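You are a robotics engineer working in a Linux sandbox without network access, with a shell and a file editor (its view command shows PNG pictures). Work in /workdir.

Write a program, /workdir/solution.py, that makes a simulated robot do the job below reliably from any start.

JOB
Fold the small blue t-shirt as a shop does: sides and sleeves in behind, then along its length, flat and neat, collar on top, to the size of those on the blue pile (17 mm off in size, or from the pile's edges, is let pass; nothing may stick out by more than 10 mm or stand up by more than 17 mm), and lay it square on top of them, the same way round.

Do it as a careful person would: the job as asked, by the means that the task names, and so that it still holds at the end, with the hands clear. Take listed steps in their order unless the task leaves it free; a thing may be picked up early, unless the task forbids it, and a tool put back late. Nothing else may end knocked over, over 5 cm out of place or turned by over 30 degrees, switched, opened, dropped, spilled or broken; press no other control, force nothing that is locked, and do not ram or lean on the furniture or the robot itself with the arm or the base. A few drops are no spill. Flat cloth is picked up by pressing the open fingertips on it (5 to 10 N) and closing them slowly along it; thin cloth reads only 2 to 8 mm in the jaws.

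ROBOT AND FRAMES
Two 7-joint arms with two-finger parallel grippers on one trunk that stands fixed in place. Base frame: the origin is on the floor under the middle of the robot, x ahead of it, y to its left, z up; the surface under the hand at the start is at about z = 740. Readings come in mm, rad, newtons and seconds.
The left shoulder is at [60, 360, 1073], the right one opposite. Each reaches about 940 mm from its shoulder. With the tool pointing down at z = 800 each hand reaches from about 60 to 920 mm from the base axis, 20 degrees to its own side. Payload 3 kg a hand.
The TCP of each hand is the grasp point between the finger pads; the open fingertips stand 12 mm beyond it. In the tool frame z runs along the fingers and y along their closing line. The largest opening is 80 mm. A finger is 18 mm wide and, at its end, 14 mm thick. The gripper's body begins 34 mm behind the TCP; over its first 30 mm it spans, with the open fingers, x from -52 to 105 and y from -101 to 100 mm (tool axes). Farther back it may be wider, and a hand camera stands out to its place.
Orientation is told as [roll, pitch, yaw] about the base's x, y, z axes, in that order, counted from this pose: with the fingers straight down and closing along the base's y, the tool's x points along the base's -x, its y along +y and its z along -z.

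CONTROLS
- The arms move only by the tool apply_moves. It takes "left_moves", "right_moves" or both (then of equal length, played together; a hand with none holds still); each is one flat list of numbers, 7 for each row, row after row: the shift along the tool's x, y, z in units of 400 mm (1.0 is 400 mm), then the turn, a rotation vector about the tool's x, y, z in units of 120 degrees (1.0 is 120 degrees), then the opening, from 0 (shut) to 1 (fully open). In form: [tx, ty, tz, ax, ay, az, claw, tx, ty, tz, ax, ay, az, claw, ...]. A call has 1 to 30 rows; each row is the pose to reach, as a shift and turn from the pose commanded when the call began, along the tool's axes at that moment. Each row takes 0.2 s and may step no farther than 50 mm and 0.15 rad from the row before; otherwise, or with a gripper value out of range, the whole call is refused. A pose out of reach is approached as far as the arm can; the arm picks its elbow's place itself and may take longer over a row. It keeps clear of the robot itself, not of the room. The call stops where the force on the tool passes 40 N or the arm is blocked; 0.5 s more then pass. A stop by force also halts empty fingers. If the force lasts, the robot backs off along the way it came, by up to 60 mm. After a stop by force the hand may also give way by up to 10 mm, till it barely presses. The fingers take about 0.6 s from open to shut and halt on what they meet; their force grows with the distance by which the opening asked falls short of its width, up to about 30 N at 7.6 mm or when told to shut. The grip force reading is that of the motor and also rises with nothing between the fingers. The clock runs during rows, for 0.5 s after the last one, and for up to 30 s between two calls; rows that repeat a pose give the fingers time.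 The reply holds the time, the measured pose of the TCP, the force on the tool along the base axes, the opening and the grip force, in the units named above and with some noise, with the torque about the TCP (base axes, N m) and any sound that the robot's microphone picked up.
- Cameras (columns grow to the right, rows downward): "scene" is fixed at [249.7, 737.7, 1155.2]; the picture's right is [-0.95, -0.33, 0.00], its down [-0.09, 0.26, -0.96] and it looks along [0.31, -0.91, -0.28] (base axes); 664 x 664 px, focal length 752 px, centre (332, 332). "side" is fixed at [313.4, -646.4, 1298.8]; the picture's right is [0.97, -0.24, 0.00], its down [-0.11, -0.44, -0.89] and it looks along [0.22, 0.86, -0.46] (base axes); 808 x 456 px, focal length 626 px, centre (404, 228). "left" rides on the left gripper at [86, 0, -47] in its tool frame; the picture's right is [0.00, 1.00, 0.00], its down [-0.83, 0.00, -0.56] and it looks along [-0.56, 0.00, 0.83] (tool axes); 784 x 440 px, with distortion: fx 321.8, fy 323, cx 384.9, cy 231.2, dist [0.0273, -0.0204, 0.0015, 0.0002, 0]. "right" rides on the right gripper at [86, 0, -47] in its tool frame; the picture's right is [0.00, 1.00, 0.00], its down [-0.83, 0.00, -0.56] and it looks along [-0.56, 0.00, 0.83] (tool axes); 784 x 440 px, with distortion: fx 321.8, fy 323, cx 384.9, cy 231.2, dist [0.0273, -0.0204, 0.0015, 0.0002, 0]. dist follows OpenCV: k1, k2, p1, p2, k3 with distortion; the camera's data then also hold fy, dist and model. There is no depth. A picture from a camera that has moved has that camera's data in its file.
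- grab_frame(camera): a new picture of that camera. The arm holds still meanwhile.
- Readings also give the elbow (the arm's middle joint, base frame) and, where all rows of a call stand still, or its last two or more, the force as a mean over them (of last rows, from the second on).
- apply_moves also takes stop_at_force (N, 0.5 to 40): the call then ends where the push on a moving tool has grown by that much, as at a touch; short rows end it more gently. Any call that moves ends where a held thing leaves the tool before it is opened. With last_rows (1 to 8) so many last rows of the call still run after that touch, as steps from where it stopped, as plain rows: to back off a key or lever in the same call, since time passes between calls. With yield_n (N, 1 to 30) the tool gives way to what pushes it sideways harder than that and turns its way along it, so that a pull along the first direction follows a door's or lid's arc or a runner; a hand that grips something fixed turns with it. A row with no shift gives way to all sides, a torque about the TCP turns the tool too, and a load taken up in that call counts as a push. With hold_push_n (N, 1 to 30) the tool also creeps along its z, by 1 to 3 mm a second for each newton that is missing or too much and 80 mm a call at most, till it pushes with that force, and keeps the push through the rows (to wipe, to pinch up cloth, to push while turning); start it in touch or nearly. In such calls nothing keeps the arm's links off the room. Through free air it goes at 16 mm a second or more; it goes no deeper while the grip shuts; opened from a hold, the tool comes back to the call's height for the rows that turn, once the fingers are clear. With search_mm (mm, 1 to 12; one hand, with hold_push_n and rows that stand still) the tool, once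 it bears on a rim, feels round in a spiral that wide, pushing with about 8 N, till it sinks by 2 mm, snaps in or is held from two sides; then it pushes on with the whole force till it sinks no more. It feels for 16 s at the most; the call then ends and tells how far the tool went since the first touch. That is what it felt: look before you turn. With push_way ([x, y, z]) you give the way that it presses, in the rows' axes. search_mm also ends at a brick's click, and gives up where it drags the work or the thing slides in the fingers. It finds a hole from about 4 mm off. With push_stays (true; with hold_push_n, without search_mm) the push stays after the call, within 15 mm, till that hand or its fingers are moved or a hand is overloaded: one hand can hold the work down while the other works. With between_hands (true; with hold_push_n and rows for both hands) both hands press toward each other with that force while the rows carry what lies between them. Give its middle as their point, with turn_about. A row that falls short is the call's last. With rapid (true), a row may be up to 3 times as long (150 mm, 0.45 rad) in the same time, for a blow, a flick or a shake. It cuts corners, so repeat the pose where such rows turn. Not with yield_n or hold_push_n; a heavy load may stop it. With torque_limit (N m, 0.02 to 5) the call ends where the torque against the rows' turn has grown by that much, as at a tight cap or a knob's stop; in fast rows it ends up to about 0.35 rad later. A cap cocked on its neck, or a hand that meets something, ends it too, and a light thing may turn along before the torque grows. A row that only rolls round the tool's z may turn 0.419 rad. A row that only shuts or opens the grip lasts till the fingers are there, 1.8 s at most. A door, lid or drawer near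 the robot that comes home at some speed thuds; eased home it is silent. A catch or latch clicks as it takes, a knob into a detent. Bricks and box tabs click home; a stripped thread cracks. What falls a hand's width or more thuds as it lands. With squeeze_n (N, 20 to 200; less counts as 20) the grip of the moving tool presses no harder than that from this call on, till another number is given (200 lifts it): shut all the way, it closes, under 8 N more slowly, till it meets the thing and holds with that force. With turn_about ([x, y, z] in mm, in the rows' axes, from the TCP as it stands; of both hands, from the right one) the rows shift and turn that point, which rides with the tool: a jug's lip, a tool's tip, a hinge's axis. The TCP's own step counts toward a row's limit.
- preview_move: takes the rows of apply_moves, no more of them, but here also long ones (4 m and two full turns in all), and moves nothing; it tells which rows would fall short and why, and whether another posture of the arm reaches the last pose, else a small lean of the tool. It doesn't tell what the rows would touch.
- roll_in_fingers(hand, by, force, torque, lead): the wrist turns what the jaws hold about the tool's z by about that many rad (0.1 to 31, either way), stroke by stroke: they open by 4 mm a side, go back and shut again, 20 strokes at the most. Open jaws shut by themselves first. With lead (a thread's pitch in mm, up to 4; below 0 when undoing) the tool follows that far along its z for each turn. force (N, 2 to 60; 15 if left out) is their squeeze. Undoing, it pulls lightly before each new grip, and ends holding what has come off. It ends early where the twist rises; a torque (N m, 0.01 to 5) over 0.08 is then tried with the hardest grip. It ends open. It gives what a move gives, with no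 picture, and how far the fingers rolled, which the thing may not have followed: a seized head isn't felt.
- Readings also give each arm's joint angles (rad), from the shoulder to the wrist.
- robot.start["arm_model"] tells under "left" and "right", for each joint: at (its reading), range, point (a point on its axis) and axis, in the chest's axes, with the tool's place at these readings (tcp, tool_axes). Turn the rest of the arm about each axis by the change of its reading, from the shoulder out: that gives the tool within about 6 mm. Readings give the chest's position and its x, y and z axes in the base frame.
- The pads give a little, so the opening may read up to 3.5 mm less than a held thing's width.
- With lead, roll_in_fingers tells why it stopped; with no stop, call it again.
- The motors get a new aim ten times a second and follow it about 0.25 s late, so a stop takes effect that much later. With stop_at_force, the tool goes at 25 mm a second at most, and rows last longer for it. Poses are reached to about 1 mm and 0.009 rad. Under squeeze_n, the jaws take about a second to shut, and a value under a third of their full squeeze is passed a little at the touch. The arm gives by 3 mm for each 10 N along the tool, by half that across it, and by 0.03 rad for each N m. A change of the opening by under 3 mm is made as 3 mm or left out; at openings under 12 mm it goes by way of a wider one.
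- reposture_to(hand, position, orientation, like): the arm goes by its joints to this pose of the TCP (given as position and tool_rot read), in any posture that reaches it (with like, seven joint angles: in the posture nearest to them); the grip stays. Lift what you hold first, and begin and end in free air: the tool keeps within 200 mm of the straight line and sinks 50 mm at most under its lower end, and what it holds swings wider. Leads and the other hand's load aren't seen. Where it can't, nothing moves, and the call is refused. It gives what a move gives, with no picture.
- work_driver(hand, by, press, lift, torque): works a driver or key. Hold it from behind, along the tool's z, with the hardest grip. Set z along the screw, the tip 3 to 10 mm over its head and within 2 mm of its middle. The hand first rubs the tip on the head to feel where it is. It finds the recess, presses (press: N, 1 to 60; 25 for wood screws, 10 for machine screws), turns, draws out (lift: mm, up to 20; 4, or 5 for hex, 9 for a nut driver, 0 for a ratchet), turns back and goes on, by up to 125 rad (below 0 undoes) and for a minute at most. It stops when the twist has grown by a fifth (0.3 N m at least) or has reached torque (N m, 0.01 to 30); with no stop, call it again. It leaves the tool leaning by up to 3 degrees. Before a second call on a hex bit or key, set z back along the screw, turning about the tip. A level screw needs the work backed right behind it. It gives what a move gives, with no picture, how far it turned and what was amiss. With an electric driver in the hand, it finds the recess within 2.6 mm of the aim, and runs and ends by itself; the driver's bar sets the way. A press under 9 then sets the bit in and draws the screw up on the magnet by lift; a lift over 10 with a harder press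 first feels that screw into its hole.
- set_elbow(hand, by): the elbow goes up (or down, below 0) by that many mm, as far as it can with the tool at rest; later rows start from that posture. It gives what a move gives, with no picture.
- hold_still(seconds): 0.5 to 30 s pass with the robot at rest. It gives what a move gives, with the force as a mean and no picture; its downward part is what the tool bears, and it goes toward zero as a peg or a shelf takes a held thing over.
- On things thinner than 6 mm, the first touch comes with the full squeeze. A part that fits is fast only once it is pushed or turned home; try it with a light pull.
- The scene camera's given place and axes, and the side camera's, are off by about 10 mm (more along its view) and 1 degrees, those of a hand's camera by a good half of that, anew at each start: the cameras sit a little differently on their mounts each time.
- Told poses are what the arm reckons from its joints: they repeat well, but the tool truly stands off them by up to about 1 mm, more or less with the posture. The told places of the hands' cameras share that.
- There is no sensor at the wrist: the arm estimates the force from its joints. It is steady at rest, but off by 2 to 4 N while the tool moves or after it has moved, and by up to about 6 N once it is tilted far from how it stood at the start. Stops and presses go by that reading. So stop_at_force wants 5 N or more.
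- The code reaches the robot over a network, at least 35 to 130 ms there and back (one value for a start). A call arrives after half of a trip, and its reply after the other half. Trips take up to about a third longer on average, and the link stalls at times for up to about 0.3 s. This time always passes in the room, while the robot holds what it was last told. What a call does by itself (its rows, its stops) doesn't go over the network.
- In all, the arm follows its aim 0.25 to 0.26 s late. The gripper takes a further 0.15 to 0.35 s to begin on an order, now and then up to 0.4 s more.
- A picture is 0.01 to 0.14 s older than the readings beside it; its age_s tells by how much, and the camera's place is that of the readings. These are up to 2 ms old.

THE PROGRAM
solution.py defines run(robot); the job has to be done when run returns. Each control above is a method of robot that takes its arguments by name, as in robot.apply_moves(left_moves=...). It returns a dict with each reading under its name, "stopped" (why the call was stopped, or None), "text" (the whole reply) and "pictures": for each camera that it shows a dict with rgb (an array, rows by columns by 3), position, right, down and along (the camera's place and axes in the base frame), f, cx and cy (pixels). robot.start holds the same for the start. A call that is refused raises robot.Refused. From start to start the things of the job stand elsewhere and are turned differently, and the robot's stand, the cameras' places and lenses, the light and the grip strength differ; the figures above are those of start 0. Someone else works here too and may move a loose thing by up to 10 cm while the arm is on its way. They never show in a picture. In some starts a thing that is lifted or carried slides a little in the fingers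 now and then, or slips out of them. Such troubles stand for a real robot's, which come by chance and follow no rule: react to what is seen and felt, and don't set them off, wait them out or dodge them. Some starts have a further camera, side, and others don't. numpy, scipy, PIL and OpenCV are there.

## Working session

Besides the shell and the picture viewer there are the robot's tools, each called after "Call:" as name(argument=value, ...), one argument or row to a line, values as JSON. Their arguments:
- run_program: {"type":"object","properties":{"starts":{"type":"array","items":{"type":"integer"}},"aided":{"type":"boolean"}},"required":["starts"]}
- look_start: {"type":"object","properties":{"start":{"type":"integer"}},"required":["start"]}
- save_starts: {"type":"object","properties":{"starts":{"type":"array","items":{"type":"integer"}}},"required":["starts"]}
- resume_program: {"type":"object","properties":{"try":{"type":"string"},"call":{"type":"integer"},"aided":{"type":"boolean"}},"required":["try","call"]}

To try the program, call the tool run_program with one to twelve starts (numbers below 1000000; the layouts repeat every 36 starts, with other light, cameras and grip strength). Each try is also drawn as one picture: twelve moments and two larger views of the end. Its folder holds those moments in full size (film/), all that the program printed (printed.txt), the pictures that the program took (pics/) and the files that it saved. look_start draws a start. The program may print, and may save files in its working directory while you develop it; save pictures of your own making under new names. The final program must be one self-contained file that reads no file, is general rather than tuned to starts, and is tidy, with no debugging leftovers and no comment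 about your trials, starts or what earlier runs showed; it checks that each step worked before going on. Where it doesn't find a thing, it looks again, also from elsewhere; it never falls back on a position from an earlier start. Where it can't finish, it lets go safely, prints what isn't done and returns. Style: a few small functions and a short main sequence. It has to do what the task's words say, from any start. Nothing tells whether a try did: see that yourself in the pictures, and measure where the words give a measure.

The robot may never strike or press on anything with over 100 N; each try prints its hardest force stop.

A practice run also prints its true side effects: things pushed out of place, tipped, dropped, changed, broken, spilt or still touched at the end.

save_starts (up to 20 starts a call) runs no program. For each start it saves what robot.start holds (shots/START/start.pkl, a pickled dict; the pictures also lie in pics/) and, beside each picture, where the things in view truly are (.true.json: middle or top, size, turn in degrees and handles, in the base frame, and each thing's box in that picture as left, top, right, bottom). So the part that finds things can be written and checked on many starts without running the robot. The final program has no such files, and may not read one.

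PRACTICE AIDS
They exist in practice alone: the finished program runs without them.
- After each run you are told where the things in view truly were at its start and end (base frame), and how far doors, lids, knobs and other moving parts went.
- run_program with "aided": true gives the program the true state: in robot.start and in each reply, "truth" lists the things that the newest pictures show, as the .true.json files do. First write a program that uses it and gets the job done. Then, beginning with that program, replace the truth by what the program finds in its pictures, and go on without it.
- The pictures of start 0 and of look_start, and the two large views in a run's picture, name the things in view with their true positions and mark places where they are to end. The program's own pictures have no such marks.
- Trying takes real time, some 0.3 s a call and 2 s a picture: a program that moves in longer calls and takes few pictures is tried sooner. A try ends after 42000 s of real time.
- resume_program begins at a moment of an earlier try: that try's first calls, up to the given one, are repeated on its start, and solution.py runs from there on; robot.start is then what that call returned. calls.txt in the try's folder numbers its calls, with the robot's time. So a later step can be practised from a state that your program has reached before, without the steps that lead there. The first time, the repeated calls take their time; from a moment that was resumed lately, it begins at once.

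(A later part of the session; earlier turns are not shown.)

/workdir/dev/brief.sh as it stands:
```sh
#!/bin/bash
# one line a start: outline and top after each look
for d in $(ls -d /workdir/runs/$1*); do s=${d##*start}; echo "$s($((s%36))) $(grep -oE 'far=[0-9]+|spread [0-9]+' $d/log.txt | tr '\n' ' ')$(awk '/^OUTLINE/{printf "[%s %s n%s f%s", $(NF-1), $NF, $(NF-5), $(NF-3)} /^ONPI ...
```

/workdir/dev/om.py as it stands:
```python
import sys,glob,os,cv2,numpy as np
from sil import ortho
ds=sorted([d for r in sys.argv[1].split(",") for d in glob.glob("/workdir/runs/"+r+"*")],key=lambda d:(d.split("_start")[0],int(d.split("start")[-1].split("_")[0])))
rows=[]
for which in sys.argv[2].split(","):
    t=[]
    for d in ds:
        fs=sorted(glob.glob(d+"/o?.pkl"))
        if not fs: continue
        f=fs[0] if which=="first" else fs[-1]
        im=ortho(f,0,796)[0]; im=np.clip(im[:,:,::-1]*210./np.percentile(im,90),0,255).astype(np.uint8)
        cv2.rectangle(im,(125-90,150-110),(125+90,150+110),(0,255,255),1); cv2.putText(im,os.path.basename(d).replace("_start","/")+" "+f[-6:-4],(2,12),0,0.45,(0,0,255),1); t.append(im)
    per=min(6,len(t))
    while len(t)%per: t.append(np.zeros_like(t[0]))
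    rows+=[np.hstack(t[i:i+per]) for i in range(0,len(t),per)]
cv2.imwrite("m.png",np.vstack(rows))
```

Call:
run_program(
  starts=[746,782,818,854,890,926,734,780,741],
  aided=true,
)

```text
start 746: the program ran to its end; ended at 253 s after 141 calls; force stops 0; side effects: none; picture: runs/037_start746/film.png
truly, at the start (base frame, mm): small blue t-shirt middle [569.0, -108.0, 742.0], its own corners (two of the hem, then the upper outer ends) [[319.0, 29.0, 742.0], [360.0, -302.0, 742.0], [714.0, -344.0, 743.0], [652.0, 156.0, 743.0]], the middle of its top edge [770.0, -83.0, 742.0], 100% lying open; folded blue t-shirt middle [493.0, -517.0, 771.0], turned -81.0 degrees; folded blue t-shirt middle [504.0, -506.0, 750.0], turned -83.0 degrees; price card middle [732.0, -520.0, 769.0], turned -90.0 degrees; card holder middle [734.0, -520.0, 760.0], turned -90.0 degrees
truly, at the end (base frame, mm): small blue t-shirt middle [471.0, -521.0, 794.0], its own corners (two of the hem, then the upper outer ends) [[564.0, -494.0, 787.0], [578.0, -552.0, 790.0], [510.0, -477.0, 796.0], [519.0, -524.0, 791.0]], the middle of its top edge [575.0, -498.0, 784.0], 27% lying open; folded blue t-shirt middle [493.0, -517.0, 771.0], turned -81.0 degrees; price card middle [732.0, -520.0, 769.0], turned -90.0 degrees; folded blue t-shirt middle [504.0, -506.0, 750.0], turned -83.0 degrees; card holder middle [734.0, -520.0, 760.0], turned -90.0 degrees
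Done: the shirt lies folded on the pile.

start 782: the program ran to its end; ended at 267 s after 147 calls; force stops 0; side effects: none; picture: runs/037_start782/film.png
truly, at the start (base frame, mm): small blue t-shirt middle [569.0, -108.0, 742.0], its own corners (two of the hem, then the upper outer ends) [[319.0, 29.0, 742.0], [360.0, -302.0, 742.0], [714.0, -344.0, 743.0], [652.0, 156.0, 743.0]], the middle of its top edge [770.0, -83.0, 742.0], 100% lying open; folded blue t-shirt middle [493.0, -517.0, 771.0], turned -81.0 degrees; folded blue t-shirt middle [504.0, -506.0, 750.0], turned -83.0 degrees; price card middle [732.0, -520.0, 769.0], turned -90.0 degrees; card holder middle [734.0, -520.0, 760.0], turned -90.0 degrees
truly, at the end (base frame, mm): small blue t-shirt middle [467.0, -520.0, 795.0], its own corners (two of the hem, then the upper outer ends) [[556.0, -520.0, 793.0], [545.0, -530.0, 783.0], [488.0, -452.0, 800.0], [507.0, -536.0, 792.0]], the middle of its top edge [572.0, -487.0, 783.0], 26% lying open; folded blue t-shirt middle [493.0, -522.0, 771.0], turned -82.0 degrees; price card middle [732.0, -520.0, 769.0], turned -90.0 degrees; folded blue t-shirt middle [504.0, -511.0, 750.0], turned -84.0 degrees; card holder middle [734.0, -520.0, 760.0], turned -90.0 degrees
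Done: the shirt lies folded on the pile.

start 818: the program ran to its end; ended at 283 s after 150 calls; force stops 0; side effects: none; picture: runs/037_start818/film.png
truly, at the start (base frame, mm): small blue t-shirt middle [569.0, -108.0, 742.0], its own corners (two of the hem, then the upper outer ends) [[319.0, 29.0, 742.0], [360.0, -302.0, 742.0], [714.0, -345.0, 743.0], [652.0, 156.0, 743.0]], the middle of its top edge [770.0, -84.0, 742.0], 100% lying open; folded blue t-shirt middle [493.0, -517.0, 771.0], turned -81.0 degrees; folded blue t-shirt middle [504.0, -506.0, 750.0], turned -83.0 degrees; price card middle [732.0, -520.0, 769.0], turned -90.0 degrees; card holder middle [734.0, -520.0, 760.0], turned -90.0 degrees
truly, at the end (base frame, mm): small blue t-shirt middle [477.0, -514.0, 795.0], its own corners (two of the hem, then the upper outer ends) [[532.0, -484.0, 783.0], [563.0, -510.0, 789.0], [516.0, -482.0, 802.0], [528.0, -522.0, 788.0]], the middle of its top edge [578.0, -492.0, 783.0], 26% lying open; folded blue t-shirt middle [493.0, -517.0, 771.0], turned -81.0 degrees; price card middle [732.0, -520.0, 769.0], turned -90.0 degrees; folded blue t-shirt middle [504.0, -506.0, 750.0], turned -83.0 degrees; card holder middle [734.0, -520.0, 760.0], turned -90.0 degrees
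Done: the shirt lies folded on the pile.

start 854: the program ran to its end; ended at 267 s after 147 calls; force stops 0; side effects: none; picture: runs/037_start854/film.png
truly, at the start (base frame, mm): small blue t-shirt middle [569.0, -108.0, 742.0], its own corners (two of the hem, then the upper outer ends) [[319.0, 29.0, 742.0], [360.0, -302.0, 742.0], [714.0, -344.0, 743.0], [652.0, 156.0, 743.0]], the middle of its top edge [770.0, -83.0, 742.0], 100% lying open; folded blue t-shirt middle [493.0, -517.0, 771.0], turned -81.0 degrees; folded blue t-shirt middle [504.0, -506.0, 750.0], turned -83.0 degrees; price card middle [732.0, -520.0, 769.0], turned -90.0 degrees; card holder middle [734.0, -520.0, 760.0], turned -90.0 degrees
truly, at the end (base frame, mm): small blue t-shirt middle [483.0, -516.0, 794.0], its own corners (two of the hem, then the upper outer ends) [[549.0, -446.0, 783.0], [562.0, -522.0, 784.0], [523.0, -471.0, 804.0], [532.0, -525.0, 799.0]], the middle of its top edge [592.0, -500.0, 783.0], 27% lying open; folded blue t-shirt middle [493.0, -517.0, 771.0], turned -81.0 degrees; price card middle [732.0, -520.0, 769.0], turned -90.0 degrees; folded blue t-shirt middle [504.0, -506.0, 750.0], turned -83.0 degrees; card holder middle [734.0, -520.0, 760.0], turned -90.0 degrees
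Done: the shirt lies folded on the pile.

start 890: the program ran to its end; ended at 279 s after 147 calls; force stops 0; side effects: none; picture: runs/037_start890/film.png
truly, at the start (base frame, mm): small blue t-shirt middle [569.0, -108.0, 742.0], its own corners (two of the hem, then the upper outer ends) [[319.0, 29.0, 742.0], [360.0, -302.0, 742.0], [714.0, -344.0, 743.0], [652.0, 156.0, 743.0]], the middle of its top edge [770.0, -83.0, 742.0], 100% lying open; folded blue t-shirt middle [493.0, -517.0, 771.0], turned -81.0 degrees; folded blue t-shirt middle [504.0, -506.0, 750.0], turned -83.0 degrees; price card middle [732.0, -520.0, 769.0], turned -90.0 degrees; card holder middle [734.0, -520.0, 760.0], turned -90.0 degrees
truly, at the end (base frame, mm): small blue t-shirt middle [480.0, -519.0, 793.0], its own corners (two of the hem, then the upper outer ends) [[580.0, -488.0, 789.0], [586.0, -527.0, 792.0], [515.0, -464.0, 797.0], [529.0, -528.0, 787.0]], the middle of its top edge [589.0, -503.0, 789.0], 28% lying open; folded blue t-shirt middle [493.0, -521.0, 771.0], turned -83.0 degrees; price card middle [732.0, -520.0, 769.0], turned -90.0 degrees; folded blue t-shirt middle [504.0, -512.0, 750.0], turned -85.0 degrees; card holder middle [734.0, -520.0, 760.0], turned -90.0 degrees
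Done: the shirt lies folded on the pile.

start 926: the program ran to its end; ended at 270 s after 149 calls; force stops 0; side effects: none; picture: runs/037_start926/film.png
truly, at the start (base frame, mm): small blue t-shirt middle [569.0, -108.0, 742.0], its own corners (two of the hem, then the upper outer ends) [[319.0, 29.0, 742.0], [360.0, -302.0, 742.0], [714.0, -344.0, 743.0], [652.0, 156.0, 743.0]], the middle of its top edge [770.0, -83.0, 742.0], 100% lying open; folded blue t-shirt middle [493.0, -517.0, 771.0], turned -81.0 degrees; folded blue t-shirt middle [504.0, -506.0, 750.0], turned -83.0 degrees; price card middle [732.0, -520.0, 769.0], turned -90.0 degrees; card holder middle [734.0, -520.0, 760.0], turned -90.0 degrees
truly, at the end (base frame, mm): small blue t-shirt middle [480.0, -514.0, 794.0], its own corners (two of the hem, then the upper outer ends) [[574.0, -483.0, 789.0], [594.0, -558.0, 791.0], [502.0, -463.0, 800.0], [525.0, -488.0, 787.0]], the middle of its top edge [589.0, -491.0, 783.0], 28% lying open; folded blue t-shirt middle [493.0, -517.0, 771.0], turned -81.0 degrees; price card middle [732.0, -520.0, 769.0], turned -90.0 degrees; folded blue t-shirt middle [504.0, -506.0, 750.0], turned -83.0 degrees; card holder middle [734.0, -520.0, 760.0], turned -90.0 degrees
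Done: the shirt lies folded on the pile.

start 734: the program ran to its end; ended at 275 s after 149 calls; force stops 0; side effects: none; picture: runs/037_start734/film.png
truly, at the start (base frame, mm): small blue t-shirt middle [577.0, -82.0, 742.0], its own corners (two of the hem, then the upper outer ends) [[338.0, 72.0, 742.0], [354.0, -260.0, 742.0], [704.0, -329.0, 743.0], [679.0, 175.0, 743.0]], the middle of its top edge [780.0, -72.0, 742.0], 100% lying open; folded blue t-shirt middle [497.0, -461.0, 771.0], turned -107.0 degrees; folded blue t-shirt middle [507.0, -460.0, 750.0], turned -109.0 degrees; price card middle [732.0, -470.0, 769.0], turned -90.0 degrees; card holder middle [734.0, -470.0, 760.0], turned -90.0 degrees
truly, at the end (base frame, mm): small blue t-shirt middle [486.0, -456.0, 794.0], its own corners (two of the hem, then the upper outer ends) [[587.0, -490.0, 790.0], [559.0, -496.0, 794.0], [543.0, -450.0, 799.0], [537.0, -501.0, 797.0]], the middle of its top edge [598.0, -475.0, 794.0], 28% lying open; folded blue t-shirt middle [497.0, -461.0, 771.0], turned -107.0 degrees; price card middle [732.0, -470.0, 769.0], turned -90.0 degrees; folded blue t-shirt middle [507.0, -460.0, 750.0], turned -109.0 degrees; card holder middle [734.0, -470.0, 760.0], turned -90.0 degrees
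Done: the shirt lies folded on the pile.

start 780: the program ran to its end; ended at 252 s after 141 calls; force stops 0; side effects: none; picture: runs/037_start780/film.png
truly, at the start (base frame, mm): small blue t-shirt middle [533.0, -102.0, 742.0], its own corners (two of the hem, then the upper outer ends) [[279.0, 28.0, 742.0], [329.0, -301.0, 742.0], [684.0, -334.0, 742.0], [609.0, 165.0, 743.0]], the middle of its top edge [734.0, -71.0, 742.0], 100% lying open; folded blue t-shirt middle [437.0, -493.0, 771.0], turned -108.0 degrees; folded blue t-shirt middle [446.0, -491.0, 750.0], turned -110.0 degrees; price card middle [682.0, -520.0, 769.0], turned -90.0 degrees; card holder middle [684.0, -520.0, 760.0], turned -90.0 degrees
truly, at the end (base frame, mm): small blue t-shirt middle [425.0, -492.0, 793.0], its own corners (two of the hem, then the upper outer ends) [[524.0, -515.0, 789.0], [510.0, -541.0, 793.0], [485.0, -454.0, 797.0], [470.0, -511.0, 789.0]], the middle of its top edge [530.0, -525.0, 785.0], 27% lying open; price card middle [682.0, -520.0, 769.0], turned -90.0 degrees; card holder middle [684.0, -520.0, 760.0], turned -90.0 degrees; folded blue t-shirt middle [437.0, -493.0, 771.0], turned -108.0 degrees; folded blue t-shirt middle [446.0, -491.0, 750.0], turned -110.0 degrees
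Done: the shirt lies folded on the pile.

start 741: the program ran to its end; ended at 276 s after 150 calls; force stops 0; side effects: none; picture: runs/037_start741/film.png
truly, at the start (base frame, mm): small blue t-shirt middle [516.0, -80.0, 742.0], its own corners (two of the hem, then the upper outer ends) [[273.0, 69.0, 742.0], [298.0, -263.0, 742.0], [649.0, -324.0, 743.0], [612.0, 180.0, 743.0]], the middle of its top edge [718.0, -65.0, 742.0], 100% lying open; folded blue t-shirt middle [454.0, -495.0, 771.0], turned -91.0 degrees; folded blue t-shirt middle [464.0, -493.0, 750.0], turned -94.0 degrees; price card middle [682.0, -520.0, 769.0], turned -90.0 degrees; card holder middle [684.0, -520.0, 760.0], turned -90.0 degrees
truly, at the end (base frame, mm): small blue t-shirt middle [441.0, -494.0, 793.0], its own corners (two of the hem, then the upper outer ends) [[546.0, -478.0, 793.0], [532.0, -521.0, 787.0], [487.0, -452.0, 795.0], [487.0, -483.0, 792.0]], the middle of its top edge [554.0, -501.0, 787.0], 28% lying open; price card middle [682.0, -520.0, 769.0], turned -90.0 degrees; card holder middle [684.0, -520.0, 760.0], turned -90.0 degrees; folded blue t-shirt middle [453.0, -498.0, 771.0], turned -93.0 degrees; folded blue t-shirt middle [463.0, -497.0, 750.0], turned -95.0 degrees
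Done: the shirt lies folded on the pile.
```

```bash
cd /workdir/dev; ./brief.sh 037; python3 om.py 037 last
```

```text
734(14) spread 45 far=170 [104 92 n-117 f110 t29] P[100 93 n-118 f111 t29] P[98 92 n-118 f112 t29] 
741(21) spread 45 far=200 [101 96 n-116 f114 t29] P[95 99 n-118 f111 t29] P[94 97 n-118 f111 t30] 
746(26) spread 45 far=140 [95 96 n-127 f104 t32] [95 96 n-126 f104 t32] 
780(24) spread 45 far=175 [91 95 n-115 f112 t30] [90 95 n-115 f112 t30] 
782(26) spread 45 far=139 [102 87 n-125 f103 t32] P[93 92 n-125 f102 t33] [93 92 n-125 f102 t33] 
818(26) spread 50 far=151 [103 87 n-121 f103 t31] P[100 87 n-121 f103 t31] P[100 87 n-121 f103 t32] 
854(26) spread 50 far=159 [99 91 n-115 f112 t34] P[96 92 n-115 f112 t34] [96 91 n-115 f112 t34] 
890(26) spread 55 far=166 [103 90 n-116 f116 t29] P[93 94 n-117 f113 t29] [93 95 n-117 f113 t29] 
926(26) spread 55 far=167 [100 90 n-118 f113 t29] P[98 90 n-118 f112 t29] P[96 90 n-118 f112 t29] 
```

View /workdir/dev/m.png

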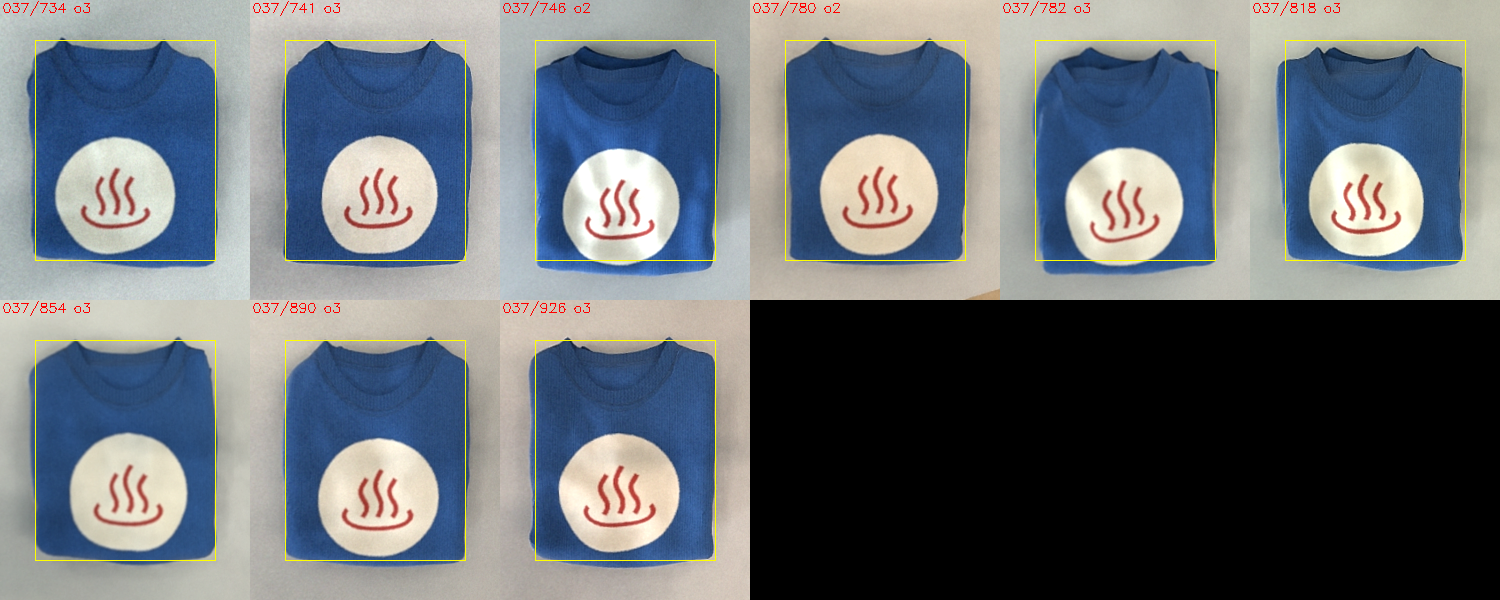

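```bash
cd /workdir/dev/f; cat a.py
```

```text
"""Folds the flat blue t-shirt as a shop does and lays it on the blue pile.

Each fold is pinched up on its line by both hands, so that the part beyond the line hangs down and
is laid in behind. The fold along the length is laid straight on the pile and patted flat there.
Lengths are in mm and angles in degrees.
"""
import copy

import cv2
import numpy as np
from scipy import ndimage
from scipy.optimize import least_squares
from scipy.spatial.transform import Rotation

HANDS = ("left", "right")
SIDE = {"left": 1, "right": -1}
UP = np.array([0.0, 0.0, 1.0])
TABLE = 740.0

# The robot
TOOL_DOWN = np.diag([-1.0, 1.0, -1.0])
TIP = 12.0  # from the TCP to the fingertips
WRIST_BEHIND, WRIST_ASIDE = 207.0, 88.0  # from the TCP to the wrist, along the tool and across it
SHOULDER = {hand: np.array([60.0, 360.0 * SIDE[hand], 1073.0]) for hand in HANDS}
NEAREST, FARTHEST = 250.0, 708.0  # from shoulder to wrist
REST_POSTURE = [0.0, 0.1, 0.0, 2.05, 0.0, 0.95, 0.0]
ELBOW_OUT = np.array([-1, 0, 1, 0, -1, 0, 0.7])  # the way the joints go as the elbow swings outward

# The hand cameras
CAMERA_AT = np.array([86.0, 0.0, -47.0])
CAMERA_AXES = np.array([[0, 1, 0], [-0.828, 0, -0.561], [-0.561, 0, 0.828]]).T
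FINGER_ROW = 305  # the fingers hide the picture from this row on
SEARCH_SPOTS = [(525, -110), (500, -400), (520, 250), (400, -100)]
CALIBRATION_VIEWS = [  # yaw, pitch, distance, bearing in the picture (right, down)
    (-30, 22, 430, 0, -0.2), (-30, 22, 320, 0.7, -0.2), (-70, 22, 300, -0.6, -0.2),
    (-70, 34, 230, 0, -0.2), (0, -5, 240, 0, -0.1), (0, 30, 210, 0, -0.25),
    (70, 10, 260, 0.4, -0.15), (70, 24, 380, 0, -0.2)]
MAP_PITCH = 3.0  # the side of a cell in a map of the table
MAP_REACH, MAP_SEARCH = 115, 36  # in cells: how far a shirt reaches, and how far it may have been moved
CLEAR_MATCH = 260  # a shirt that scores less in a map is mostly hidden

# The cloth
SIDE_GAPS = [48, 45, 42, 38, 32, 22, 0]  # openings through which a pinch closes
LENGTH_GAPS = [58, 55, 51, 46, 38, 26, 0]
EMPTY = 2.0  # shut fingers that read less hold nothing
GRIP_SPREADS = range(45, 71, 5)  # how far from its middle each hand may hold the length fold
SWING = [(70, 10), (140, 10), (70, 0), (10, -30), (12, -55)]  # back and up, in time with the hanging cloth
FOLDED_THICKNESS = 20.0


class Trouble(Exception):
    """A step did not work."""


# ---------------------------------------------------------------- poses and reach

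def other(hand):
    return "left" if hand == "right" else "right"


def heading(yaw):
    return np.array([np.cos(np.radians(yaw)), np.sin(np.radians(yaw)), 0.0])


def bearing(direction):
    return np.degrees(np.arctan2(direction[1], direction[0]))


def tool_axes(yaw=0.0, pitch=0.0, roll=0.0):
    return Rotation.from_euler("xyz", [roll, pitch, yaw], degrees=True).as_matrix() @ TOOL_DOWN


def crosswise(hand, yaw, tilt, roll=0.0):
    """Axes of a hand that closes along the heading, tilted inward and rolled to point ahead."""
    rolled = Rotation.from_rotvec(-roll * heading(yaw + 90), degrees=True).as_matrix()
    return rolled @ tool_axes(yaw - SIDE[hand] * 90, -tilt)


def at_tips(point, axes, gap=None):
    """The pose that has the fingertips at the point."""
    return point - TIP * axes[:, 2], axes, gap


def shifted(poses, shift, gap=None):
    return {hand: (pose[0] + shift, pose[1], gap) for hand, pose in poses.items()}


def stretch(hand, pose):
    """Distance from shoulder to wrist that a pose needs."""
    position, axes = pose[:2]
    arm = position - WRIST_BEHIND * axes[:, 2] - SHOULDER[hand]
    lengthwise = arm @ axes[:, 2]
    return np.hypot(lengthwise, np.linalg.norm(arm - lengthwise * axes[:, 2]) - WRIST_ASIDE)


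def viewpoint(hand, target, yaw, pitch, distance, right=0.0, down=-0.2):
    """A pose from which the camera has the target at that distance and bearing, leaning as the reach needs."""
    across = heading(bearing(target - SHOULDER[hand]) + 90)
    for lean in sorted(range(-36, 20, 4), key=abs):
        axes = Rotation.from_rotvec(lean * across, degrees=True).as_matrix() @ tool_axes(yaw, pitch)
        ray = axes @ CAMERA_AXES @ np.array([right, down, 1.0])
        pose = target - distance * ray / np.linalg.norm(ray) - axes @ CAMERA_AT, axes, 80.0
        if NEAREST + 25 < stretch(hand, pose) < FARTHEST - 20:
            return pose
    return None


def rows(start, *path):
    """The rows of apply_moves that lead from the start through the poses of the path."""
    origin, frame, _ = start
    return [float(value) for position, axes, gap in path for value in (
        *(frame.T @ (position - origin) / 400),
        *(Rotation.from_matrix(frame.T @ axes).as_rotvec(degrees=True) / 120),
        np.clip(gap / 80, 0, 1))]


class Arms:
    """Moves the hands through stations; a station gives (position, axes, gap) for each hand."""

    def __init__(self, robot):
        self.robot, self.state = robot, robot.start
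        self.gap = {hand: self.width(hand) for hand in HANDS}
        self.put_down_at = None

    def pose(self, hand):
        position = np.array(self.state[hand + "_position"], float)
        return position, tool_axes(*np.degrees(self.state[hand + "_tool_rot"])[::-1]), self.gap[hand]

    def poses(self):
        return {hand: self.pose(hand) for hand in HANDS}

    def width(self, hand):
        return self.state[hand + "_gripper_width"]

    def call(self, control, **arguments):
        try:
            self.state = getattr(self.robot, control)(**arguments)
        except self.robot.Refused as refusal:
            raise Trouble(f"a move was refused ({refusal})") from refusal

    def paths(self, stations, step, turn):
        """Splits the way through the stations into rows; None keeps a part of a pose as it is."""
        paths = {hand: [self.pose(hand)] for hand in stations[0]}
        for station in stations:
            legs = []
            for hand, path in paths.items():
                start = path[-1]
                goal = [old if new is None else new for new, old in zip(station[hand], start)]
                spin = Rotation.from_matrix(start[1].T @ goal[1]).as_rotvec()
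                legs.append((path, start, goal[0] - start[0], spin, goal[2] - start[2]))
            count = int(np.ceil(max(max(1, np.linalg.norm(shift) / step, np.linalg.norm(spin) / turn)
                                    for _, _, shift, spin, _ in legs)))
            for path, (position, axes, gap), shift, spin, opening in legs:
                path += [(position + s * shift, axes @ Rotation.from_rotvec(s * spin).as_matrix(),
                          gap + s * opening) for s in np.arange(1, count + 1) / count]
        return paths

    def move(self, *stations, step=45.0, turn=0.14, rest=1, **options):
        """Goes through the stations in steps of that length and turn (rad), and rests for so many rows."""
        paths = {hand: path + path[-1:] * rest for hand, path in self.paths(stations, step, turn).items()}
        for first in range(0, max(map(len, paths.values())) - 1, 30):
            part = {hand: path[first:first + 31] for hand, path in paths.items()}
            self.call("apply_moves", **{hand + "_moves": rows(*part[hand]) for hand in part}, **options)
            self.gap.update({hand: part[hand][-1][2] for hand in part})
            if self.state["stopped"]:
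                raise Trouble(f"a move was stopped ({self.state['stopped']})")
            if max(np.linalg.norm(self.pose(hand)[0] - part[hand][-1][0]) for hand in part) > 20:
                raise Trouble("a hand did not get where it was sent")

    def carry(self, *stations, **options):
        """Moves with the cloth in both hands and checks that it still is."""
        self.move(*stations, **options)
        if min(map(self.width, HANDS)) < EMPTY:
            raise Trouble("the cloth slipped out of the fingers")

    def reposture(self, hand, pose, like):
        orientation = Rotation.from_matrix(pose[1] @ TOOL_DOWN).as_euler("xyz")
        self.call("reposture_to", hand=hand, position=pose[0].tolist(), orientation=orientation.tolist(), like=like)

    def swing_elbow_out(self, hand):
        """Makes room for the other arm; the hand stays where it is."""
        joints = np.array(self.state[hand + "_joint angles"])
        self.reposture(hand, self.pose(hand), (joints + (1.1 - joints[2]) * ELBOW_OUT).tolist())

    def park(self, *hands):
        """Takes the hands up and aside, and sets a wound-up arm right again."""
        aside = {hand: (np.array([600.0, 470.0 * SIDE[hand], 1030.0]), tool_axes(), 80.0) for hand in hands}
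        arrived = succeeds(self.move, aside)
        for hand in hands:
            joints = self.state[hand + "_joint angles"]
            if not arrived or abs(joints[0]) + abs(joints[2]) > 1.6:
                self.reposture(hand, aside[hand], REST_POSTURE)

    def withdraw(self):
        """Puts back what the hands hold, lets go and gets clear."""
        if self.put_down_at:
            away = max(np.linalg.norm(self.pose(hand)[0] - self.put_down_at[hand][0]) for hand in HANDS)
            succeeds(self.move, *[shifted(self.put_down_at, z * UP) for z in (min(away, 150), 6)], step=25)
            succeeds(self.move, dict.fromkeys(HANDS, (None, None, 30.0)), rest=2)
            self.put_down_at = None
        low = {hand: pose for hand, pose in self.poses().items() if pose[0][2] < TABLE + 200}
        if low:
            succeeds(self.move, shifted(low, 130 * UP), step=25)
        succeeds(self.park, *HANDS)


def succeeds(action, *arguments, **options):
    try:
        action(*arguments, **options)
    except Trouble:
        return False
    return True


# ---------------------------------------------------------------- seeing

def white_balance(rgb):
    """Gains that turn the brightest part of a picture, which is the table, to a fixed pale grey."""
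    brightness = rgb.sum(axis=2)
    return 145 / np.median(rgb[brightness >= np.percentile(brightness, 80)], axis=0)


def contours(mask):
    return cv2.findContours(mask.astype(np.uint8), cv2.RETR_EXTERNAL, cv2.CHAIN_APPROX_NONE)[0]


def centre_and_area(points):
    mean = points.mean(0)
    moments = cv2.moments((points - mean)[:, :2].astype(np.float32))
    return mean + np.array([moments["m10"], moments["m01"], 0]) / moments["m00"], moments["m00"]


def square_yaw(outline, guess):
    """The heading, within 45 degrees of the guess, to which most of the outline is parallel or square."""
    slopes = bearing((np.roll(outline, len(outline) // 12, axis=0) - outline).T)

    def deviations(yaw, window):
        off = (slopes - yaw + 45) % 90 - 45
        return off[abs(off) < window]

    yaw = max(guess + np.arange(-44, 45), key=lambda yaw: np.sum(4 - abs(deviations(yaw, 4))))
    return yaw + np.median(deviations(yaw, 8))


def grid(reach):
    """Level shifts to the cells of a square map that reaches so many cells from its middle."""
    steps = MAP_PITCH * np.arange(-reach, reach + 1)
    return np.dstack(np.meshgrid(steps, steps, [0.0]))


class Shot:
    """A picture of a hand camera, with the pose from which it was taken."""

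    def __init__(self, picture, gains, mount_error):
        self.told = np.array(picture["position"]), np.array([picture[key] for key in ("right", "down", "along")]).T
        self.lens = np.array([[picture["f"], 0, picture["cx"]],
                              [0, picture.get("fy", picture["f"]), picture["cy"]], [0, 0, 1]])
        self.distortion = np.array(picture.get("dist", np.zeros(5)), float)
        self.correct(mount_error)
        red, _, blue = cv2.split(cv2.GaussianBlur(picture["rgb"] * gains, (0, 0), 0.8))
        self.blue = (blue - red) / (blue + red + 20) > 0.19

    def correct(self, mount_error):
        position, axes = self.told
        self.position = position + axes @ mount_error[:3]
        self.axes = axes @ Rotation.from_rotvec(mount_error[3:], degrees=True).as_matrix()

    def inside(self, pixels):
        return ((pixels > 0) & (pixels < (self.blue.shape[1] - 1, FINGER_ROW))).all(axis=1)

    def on_plane(self, pixels, z):
        flat = cv2.undistortPoints(pixels.astype(float)[:, None], self.lens, self.distortion)[:, 0]
        rays = np.c_[flat, np.ones(len(flat))] @ self.axes.T
        return self.position + rays * ((z - self.position[2]) / np.minimum(rays[:, 2], -1e-3))[:, None]

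    def blue_at(self, points):
        """1 at the points that are seen blue, -1 at those seen otherwise, 0 at those not seen well."""
        rays = points - self.position
        local = rays @ self.axes
        seen = np.flatnonzero((np.hypot(*rays[:, :2].T) < -1.6 * rays[:, 2])
                              & (np.hypot(*local[:, :2].T) < 1.5 * local[:, 2]))
        result = np.zeros(len(points), np.float32)
        if len(seen):
            pixels = cv2.projectPoints(local[seen], np.zeros(3), np.zeros(3), self.lens, self.distortion)[0][:, 0]
            inside = self.inside(pixels)
            column, row = np.round(pixels[inside]).astype(int).T
            result[seen[inside]] = 2 * self.blue[row, column] - 1
        return result

    def shirts(self):
        """Outline of each blue patch that holds a pale print, and of that print, in pixels."""
        solid = np.zeros(self.blue.shape, np.uint8)
        cv2.drawContours(solid, contours(self.blue), -1, 1, cv2.FILLED)
        cores, count = ndimage.label(ndimage.distance_transform_edt(solid) > 9)
        nearest = ndimage.distance_transform_edt(cores == 0, return_distances=False, return_indices=True)
        owner = cores[tuple(nearest)]
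        found = []
        for index in range(1, count + 1):
            line = max(contours(self.blue & (owner == index)), key=cv2.contourArea)
            patch = cv2.fillPoly(np.zeros_like(solid), [line], 1)
            hull = cv2.fillPoly(np.zeros_like(solid), [cv2.convexHull(line)], 1)
            pale = ndimage.binary_opening(hull & ~self.blue, iterations=3)
            depth = ndimage.distance_transform_edt(pale)
            if depth.max() > 15:
                parts = ndimage.label(pale)[0]
                disc = parts == parts.flat[depth.argmax()]
                found.append((contours(patch | disc)[0][:, 0], contours(ndimage.binary_dilation(disc))[0][:, 0]))
        return found


class Shirt:
    """A shirt seen from above: u runs from its print toward its collar, v to its left."""

    def __init__(self, shot, outline, disc, z, yaw=None):
        self.eye, self.whole = shot.position, shot.inside(outline).all()
        outline, disc = shot.on_plane(outline, z), shot.on_plane(disc, z)
        self.origin, disc_area = centre_and_area(disc)
        middle, area = centre_and_area(outline)
        self.folded = area < 5 * disc_area
        to_collar = middle - self.origin if self.folded else self.origin - middle
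        self.yaw = square_yaw(outline, bearing(to_collar) if yaw is None else yaw)
        self.outline, self.disc = self.own(outline), self.own(disc)
        self.u, self.v = self.outline.T

    def moved(self, shift, turn=0):
        twin = copy.copy(self)
        twin.origin, twin.yaw = self.origin + shift, self.yaw + turn
        return twin

    def own(self, points):
        return (points - self.origin) @ np.array([heading(self.yaw), heading(self.yaw + 90)]).T

    def point(self, u, v):
        return self.origin + u * heading(self.yaw) + v * heading(self.yaw + 90)

    def middle(self):
        return self.point(*(self.outline.min(0) + self.outline.max(0)) / 2)

    def side(self, sign, u, span=15):
        """v of the left (1) or right (-1) edge near u."""
        return edge(self.v[(abs(self.u - u) < span) & (sign * self.v > 0)])

    def end(self, sign, v, span=10):
        """u of the collar (1) or the lower (-1) edge near v."""
        return edge(self.u[(abs(self.v - v) < span) & (sign * self.u > 0)])

    def box(self):
        """Middle, length and width of a shirt whose sides are folded in."""
        low, high = self.end(-1, 0, 50), self.u.max()
        places = (low + high) / 2 + np.arange(-60, 61, 30)
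        left, right = (np.mean([self.side(sign, u) for u in places]) for sign in (1, -1))
        return self.point((low + high) / 2, (left + right) / 2), high - low, left - right

    def pattern(self, turn):
        """A map of the edges of the shirt and its print: above 0 on their blue side, below on the other."""
        rotation = np.array([heading(self.yaw + turn), heading(self.yaw + turn + 90)])[:, :2]
        lines = [np.round(line @ rotation / MAP_PITCH + MAP_REACH).astype(np.int32)
                 for line in (self.outline, self.disc)]
        shape = cv2.fillPoly(np.zeros((2 * MAP_REACH + 1,) * 2, np.float32), lines, 1)
        return cv2.GaussianBlur(shape, (0, 0), 1) - cv2.GaussianBlur(shape, (0, 0), 4)


def edge(values):
    if not len(values):
        raise Trouble("an edge of a shirt is not where it should be")
    return np.median(values)


class Eyes:
    """Finds the shirts with the hand cameras."""

    def __init__(self, arms):
        self.arms = arms
        self.gains = {hand: white_balance(arms.robot.start["pictures"][hand]["rgb"]) for hand in HANDS}
        self.mount_error = {hand: np.zeros(6) for hand in HANDS}

    def shoot(self, hand):
        picture = self.arms.robot.grab_frame(camera=hand)["pictures"][hand]
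        return Shot(picture, self.gains[hand], self.mount_error[hand])

    def look(self, hand, pose):
        """The picture from that pose, or from as near to it as the hand gets."""
        if pose is not None:
            succeeds(self.arms.move, {hand: pose}, rest=2)
        return self.shoot(hand)

    def view(self, folded, spot, yaw, distance, sideways=False):
        """The folded or the spread shirt that is seen nearest to the spot, from above it; None if none is."""
        hand = "left" if spot[1] > 20 else "right"
        self.arms.park(other(hand))
        facing = (yaw or 0) - 90 * SIDE[hand] * sideways
        shot = self.look(hand, viewpoint(hand, spot, facing, 18, distance, 0, -0.22))
        seen = [Shirt(shot, outline, disc, spot[2], yaw) for outline, disc in shot.shirts()]
        return min((shirt for shirt in seen if shirt.folded == folded), default=None,
                   key=lambda shirt: np.linalg.norm(shirt.middle() - spot))

    def search(self, folded, z):
        """Looks over the table from one spot after another till the folded or the spread shirt is seen whole."""
        for x, y in SEARCH_SPOTS:
            shirt = self.view(folded, np.array([x, y, z]), None, 650)
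            if shirt and not shirt.whole:
                shirt = self.view(folded, shirt.middle(), None, 650)
            if shirt and shirt.whole:
                return shirt
        raise Trouble(f"the {'pile' if folded else 'spread shirt'} is not to be seen")

    def see(self, shirt, distance, sideways=False):
        """The same shirt, seen anew and whole."""
        spot = shirt.middle()
        for farther in (1.0, 1.1, 1.25):
            found = self.view(shirt.folded, spot, shirt.yaw, farther * distance, sideways)
            if found and found.whole:
                return found
            spot = (found or self.search(shirt.folded, spot[2])).middle()
        raise Trouble("a shirt is not to be seen whole")

    def follow(self, shirt):
        """A copy of the shirt at its new place if the hands, where they are, see it moved; else the shirt itself."""
        points, shifts = shirt.origin + grid(MAP_REACH + MAP_SEARCH), grid(MAP_SEARCH)
        seen = sum(self.shoot(hand).blue_at(points.reshape(-1, 3)) for hand in HANDS).reshape(points.shape[:2])
        turns, distances = np.arange(-24, 25, 2), np.linalg.norm(shifts, axis=2)
        scores = np.array([cv2.matchTemplate(seen, shirt.pattern(turn), cv2.TM_CCORR) for turn in turns])
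        scores[:, distances > MAP_PITCH * MAP_SEARCH] = 0
        in_place = scores[abs(turns) <= 2][:, distances < 11].max()
        if in_place >= 0.88 * scores.max() or scores.max() < CLEAR_MATCH:
            return shirt
        turn, row, column = np.unravel_index(scores.argmax(), scores.shape)
        return shirt.moved(shifts[row, column], turns[turn])

    def calibrate(self, hand, spot):
        """Finds how a camera sits on its mount from views of the print at the spot; gives the print's place."""
        self.arms.park(other(hand))
        ahead, inward = bearing(spot - SHOULDER[hand]), -SIDE[hand]
        seen = []
        for yaw, pitch, distance, right, down in CALIBRATION_VIEWS:
            pose = viewpoint(hand, spot, ahead + inward * yaw, pitch, distance, inward * right, down)
            if pose is not None:
                shot = self.look(hand, pose)
                seen += [(shot, disc) for _, disc in shot.shirts() if shot.inside(disc).all()
                         and np.linalg.norm(shot.on_plane(disc, spot[2]).mean(0) - spot) < 120]

        def misfit(x):
            mount_error, place, print_radius = x[:6], x[6:9], x[9]
            terms = [mount_error[:3] / 8, mount_error[3:] / 0.7, [(place[2] - spot[2]) / 20]]
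            for shot, disc in seen:
                shot.correct(mount_error)
                centre, area = centre_and_area(shot.on_plane(disc, place[2]))
                blur = 1.2 * np.linalg.norm(shot.position - centre) / shot.lens[0, 0]
                terms += [(centre - place)[:2] / 0.5, [(np.sqrt(area / np.pi) - blur - print_radius) / 0.25]]
            return np.concatenate(terms)

        def slopes(x):
            return np.array([(misfit(x + step) - misfit(x - step)) / 0.04 for step in 0.02 * np.eye(10)]).T

        if len(seen) < 5:
            raise Trouble("the shirt's print is not seen often enough to set the cameras by it")
        fit = least_squares(misfit, np.r_[np.zeros(6), spot, 60.0], slopes, loss="soft_l1", f_scale=2.0)
        if abs(fit.fun[7:]).max() > 5:
            raise Trouble("the views of the shirt's print do not agree")
        self.mount_error[hand] = fit.x[:6]
        return fit.x[6:9]
```

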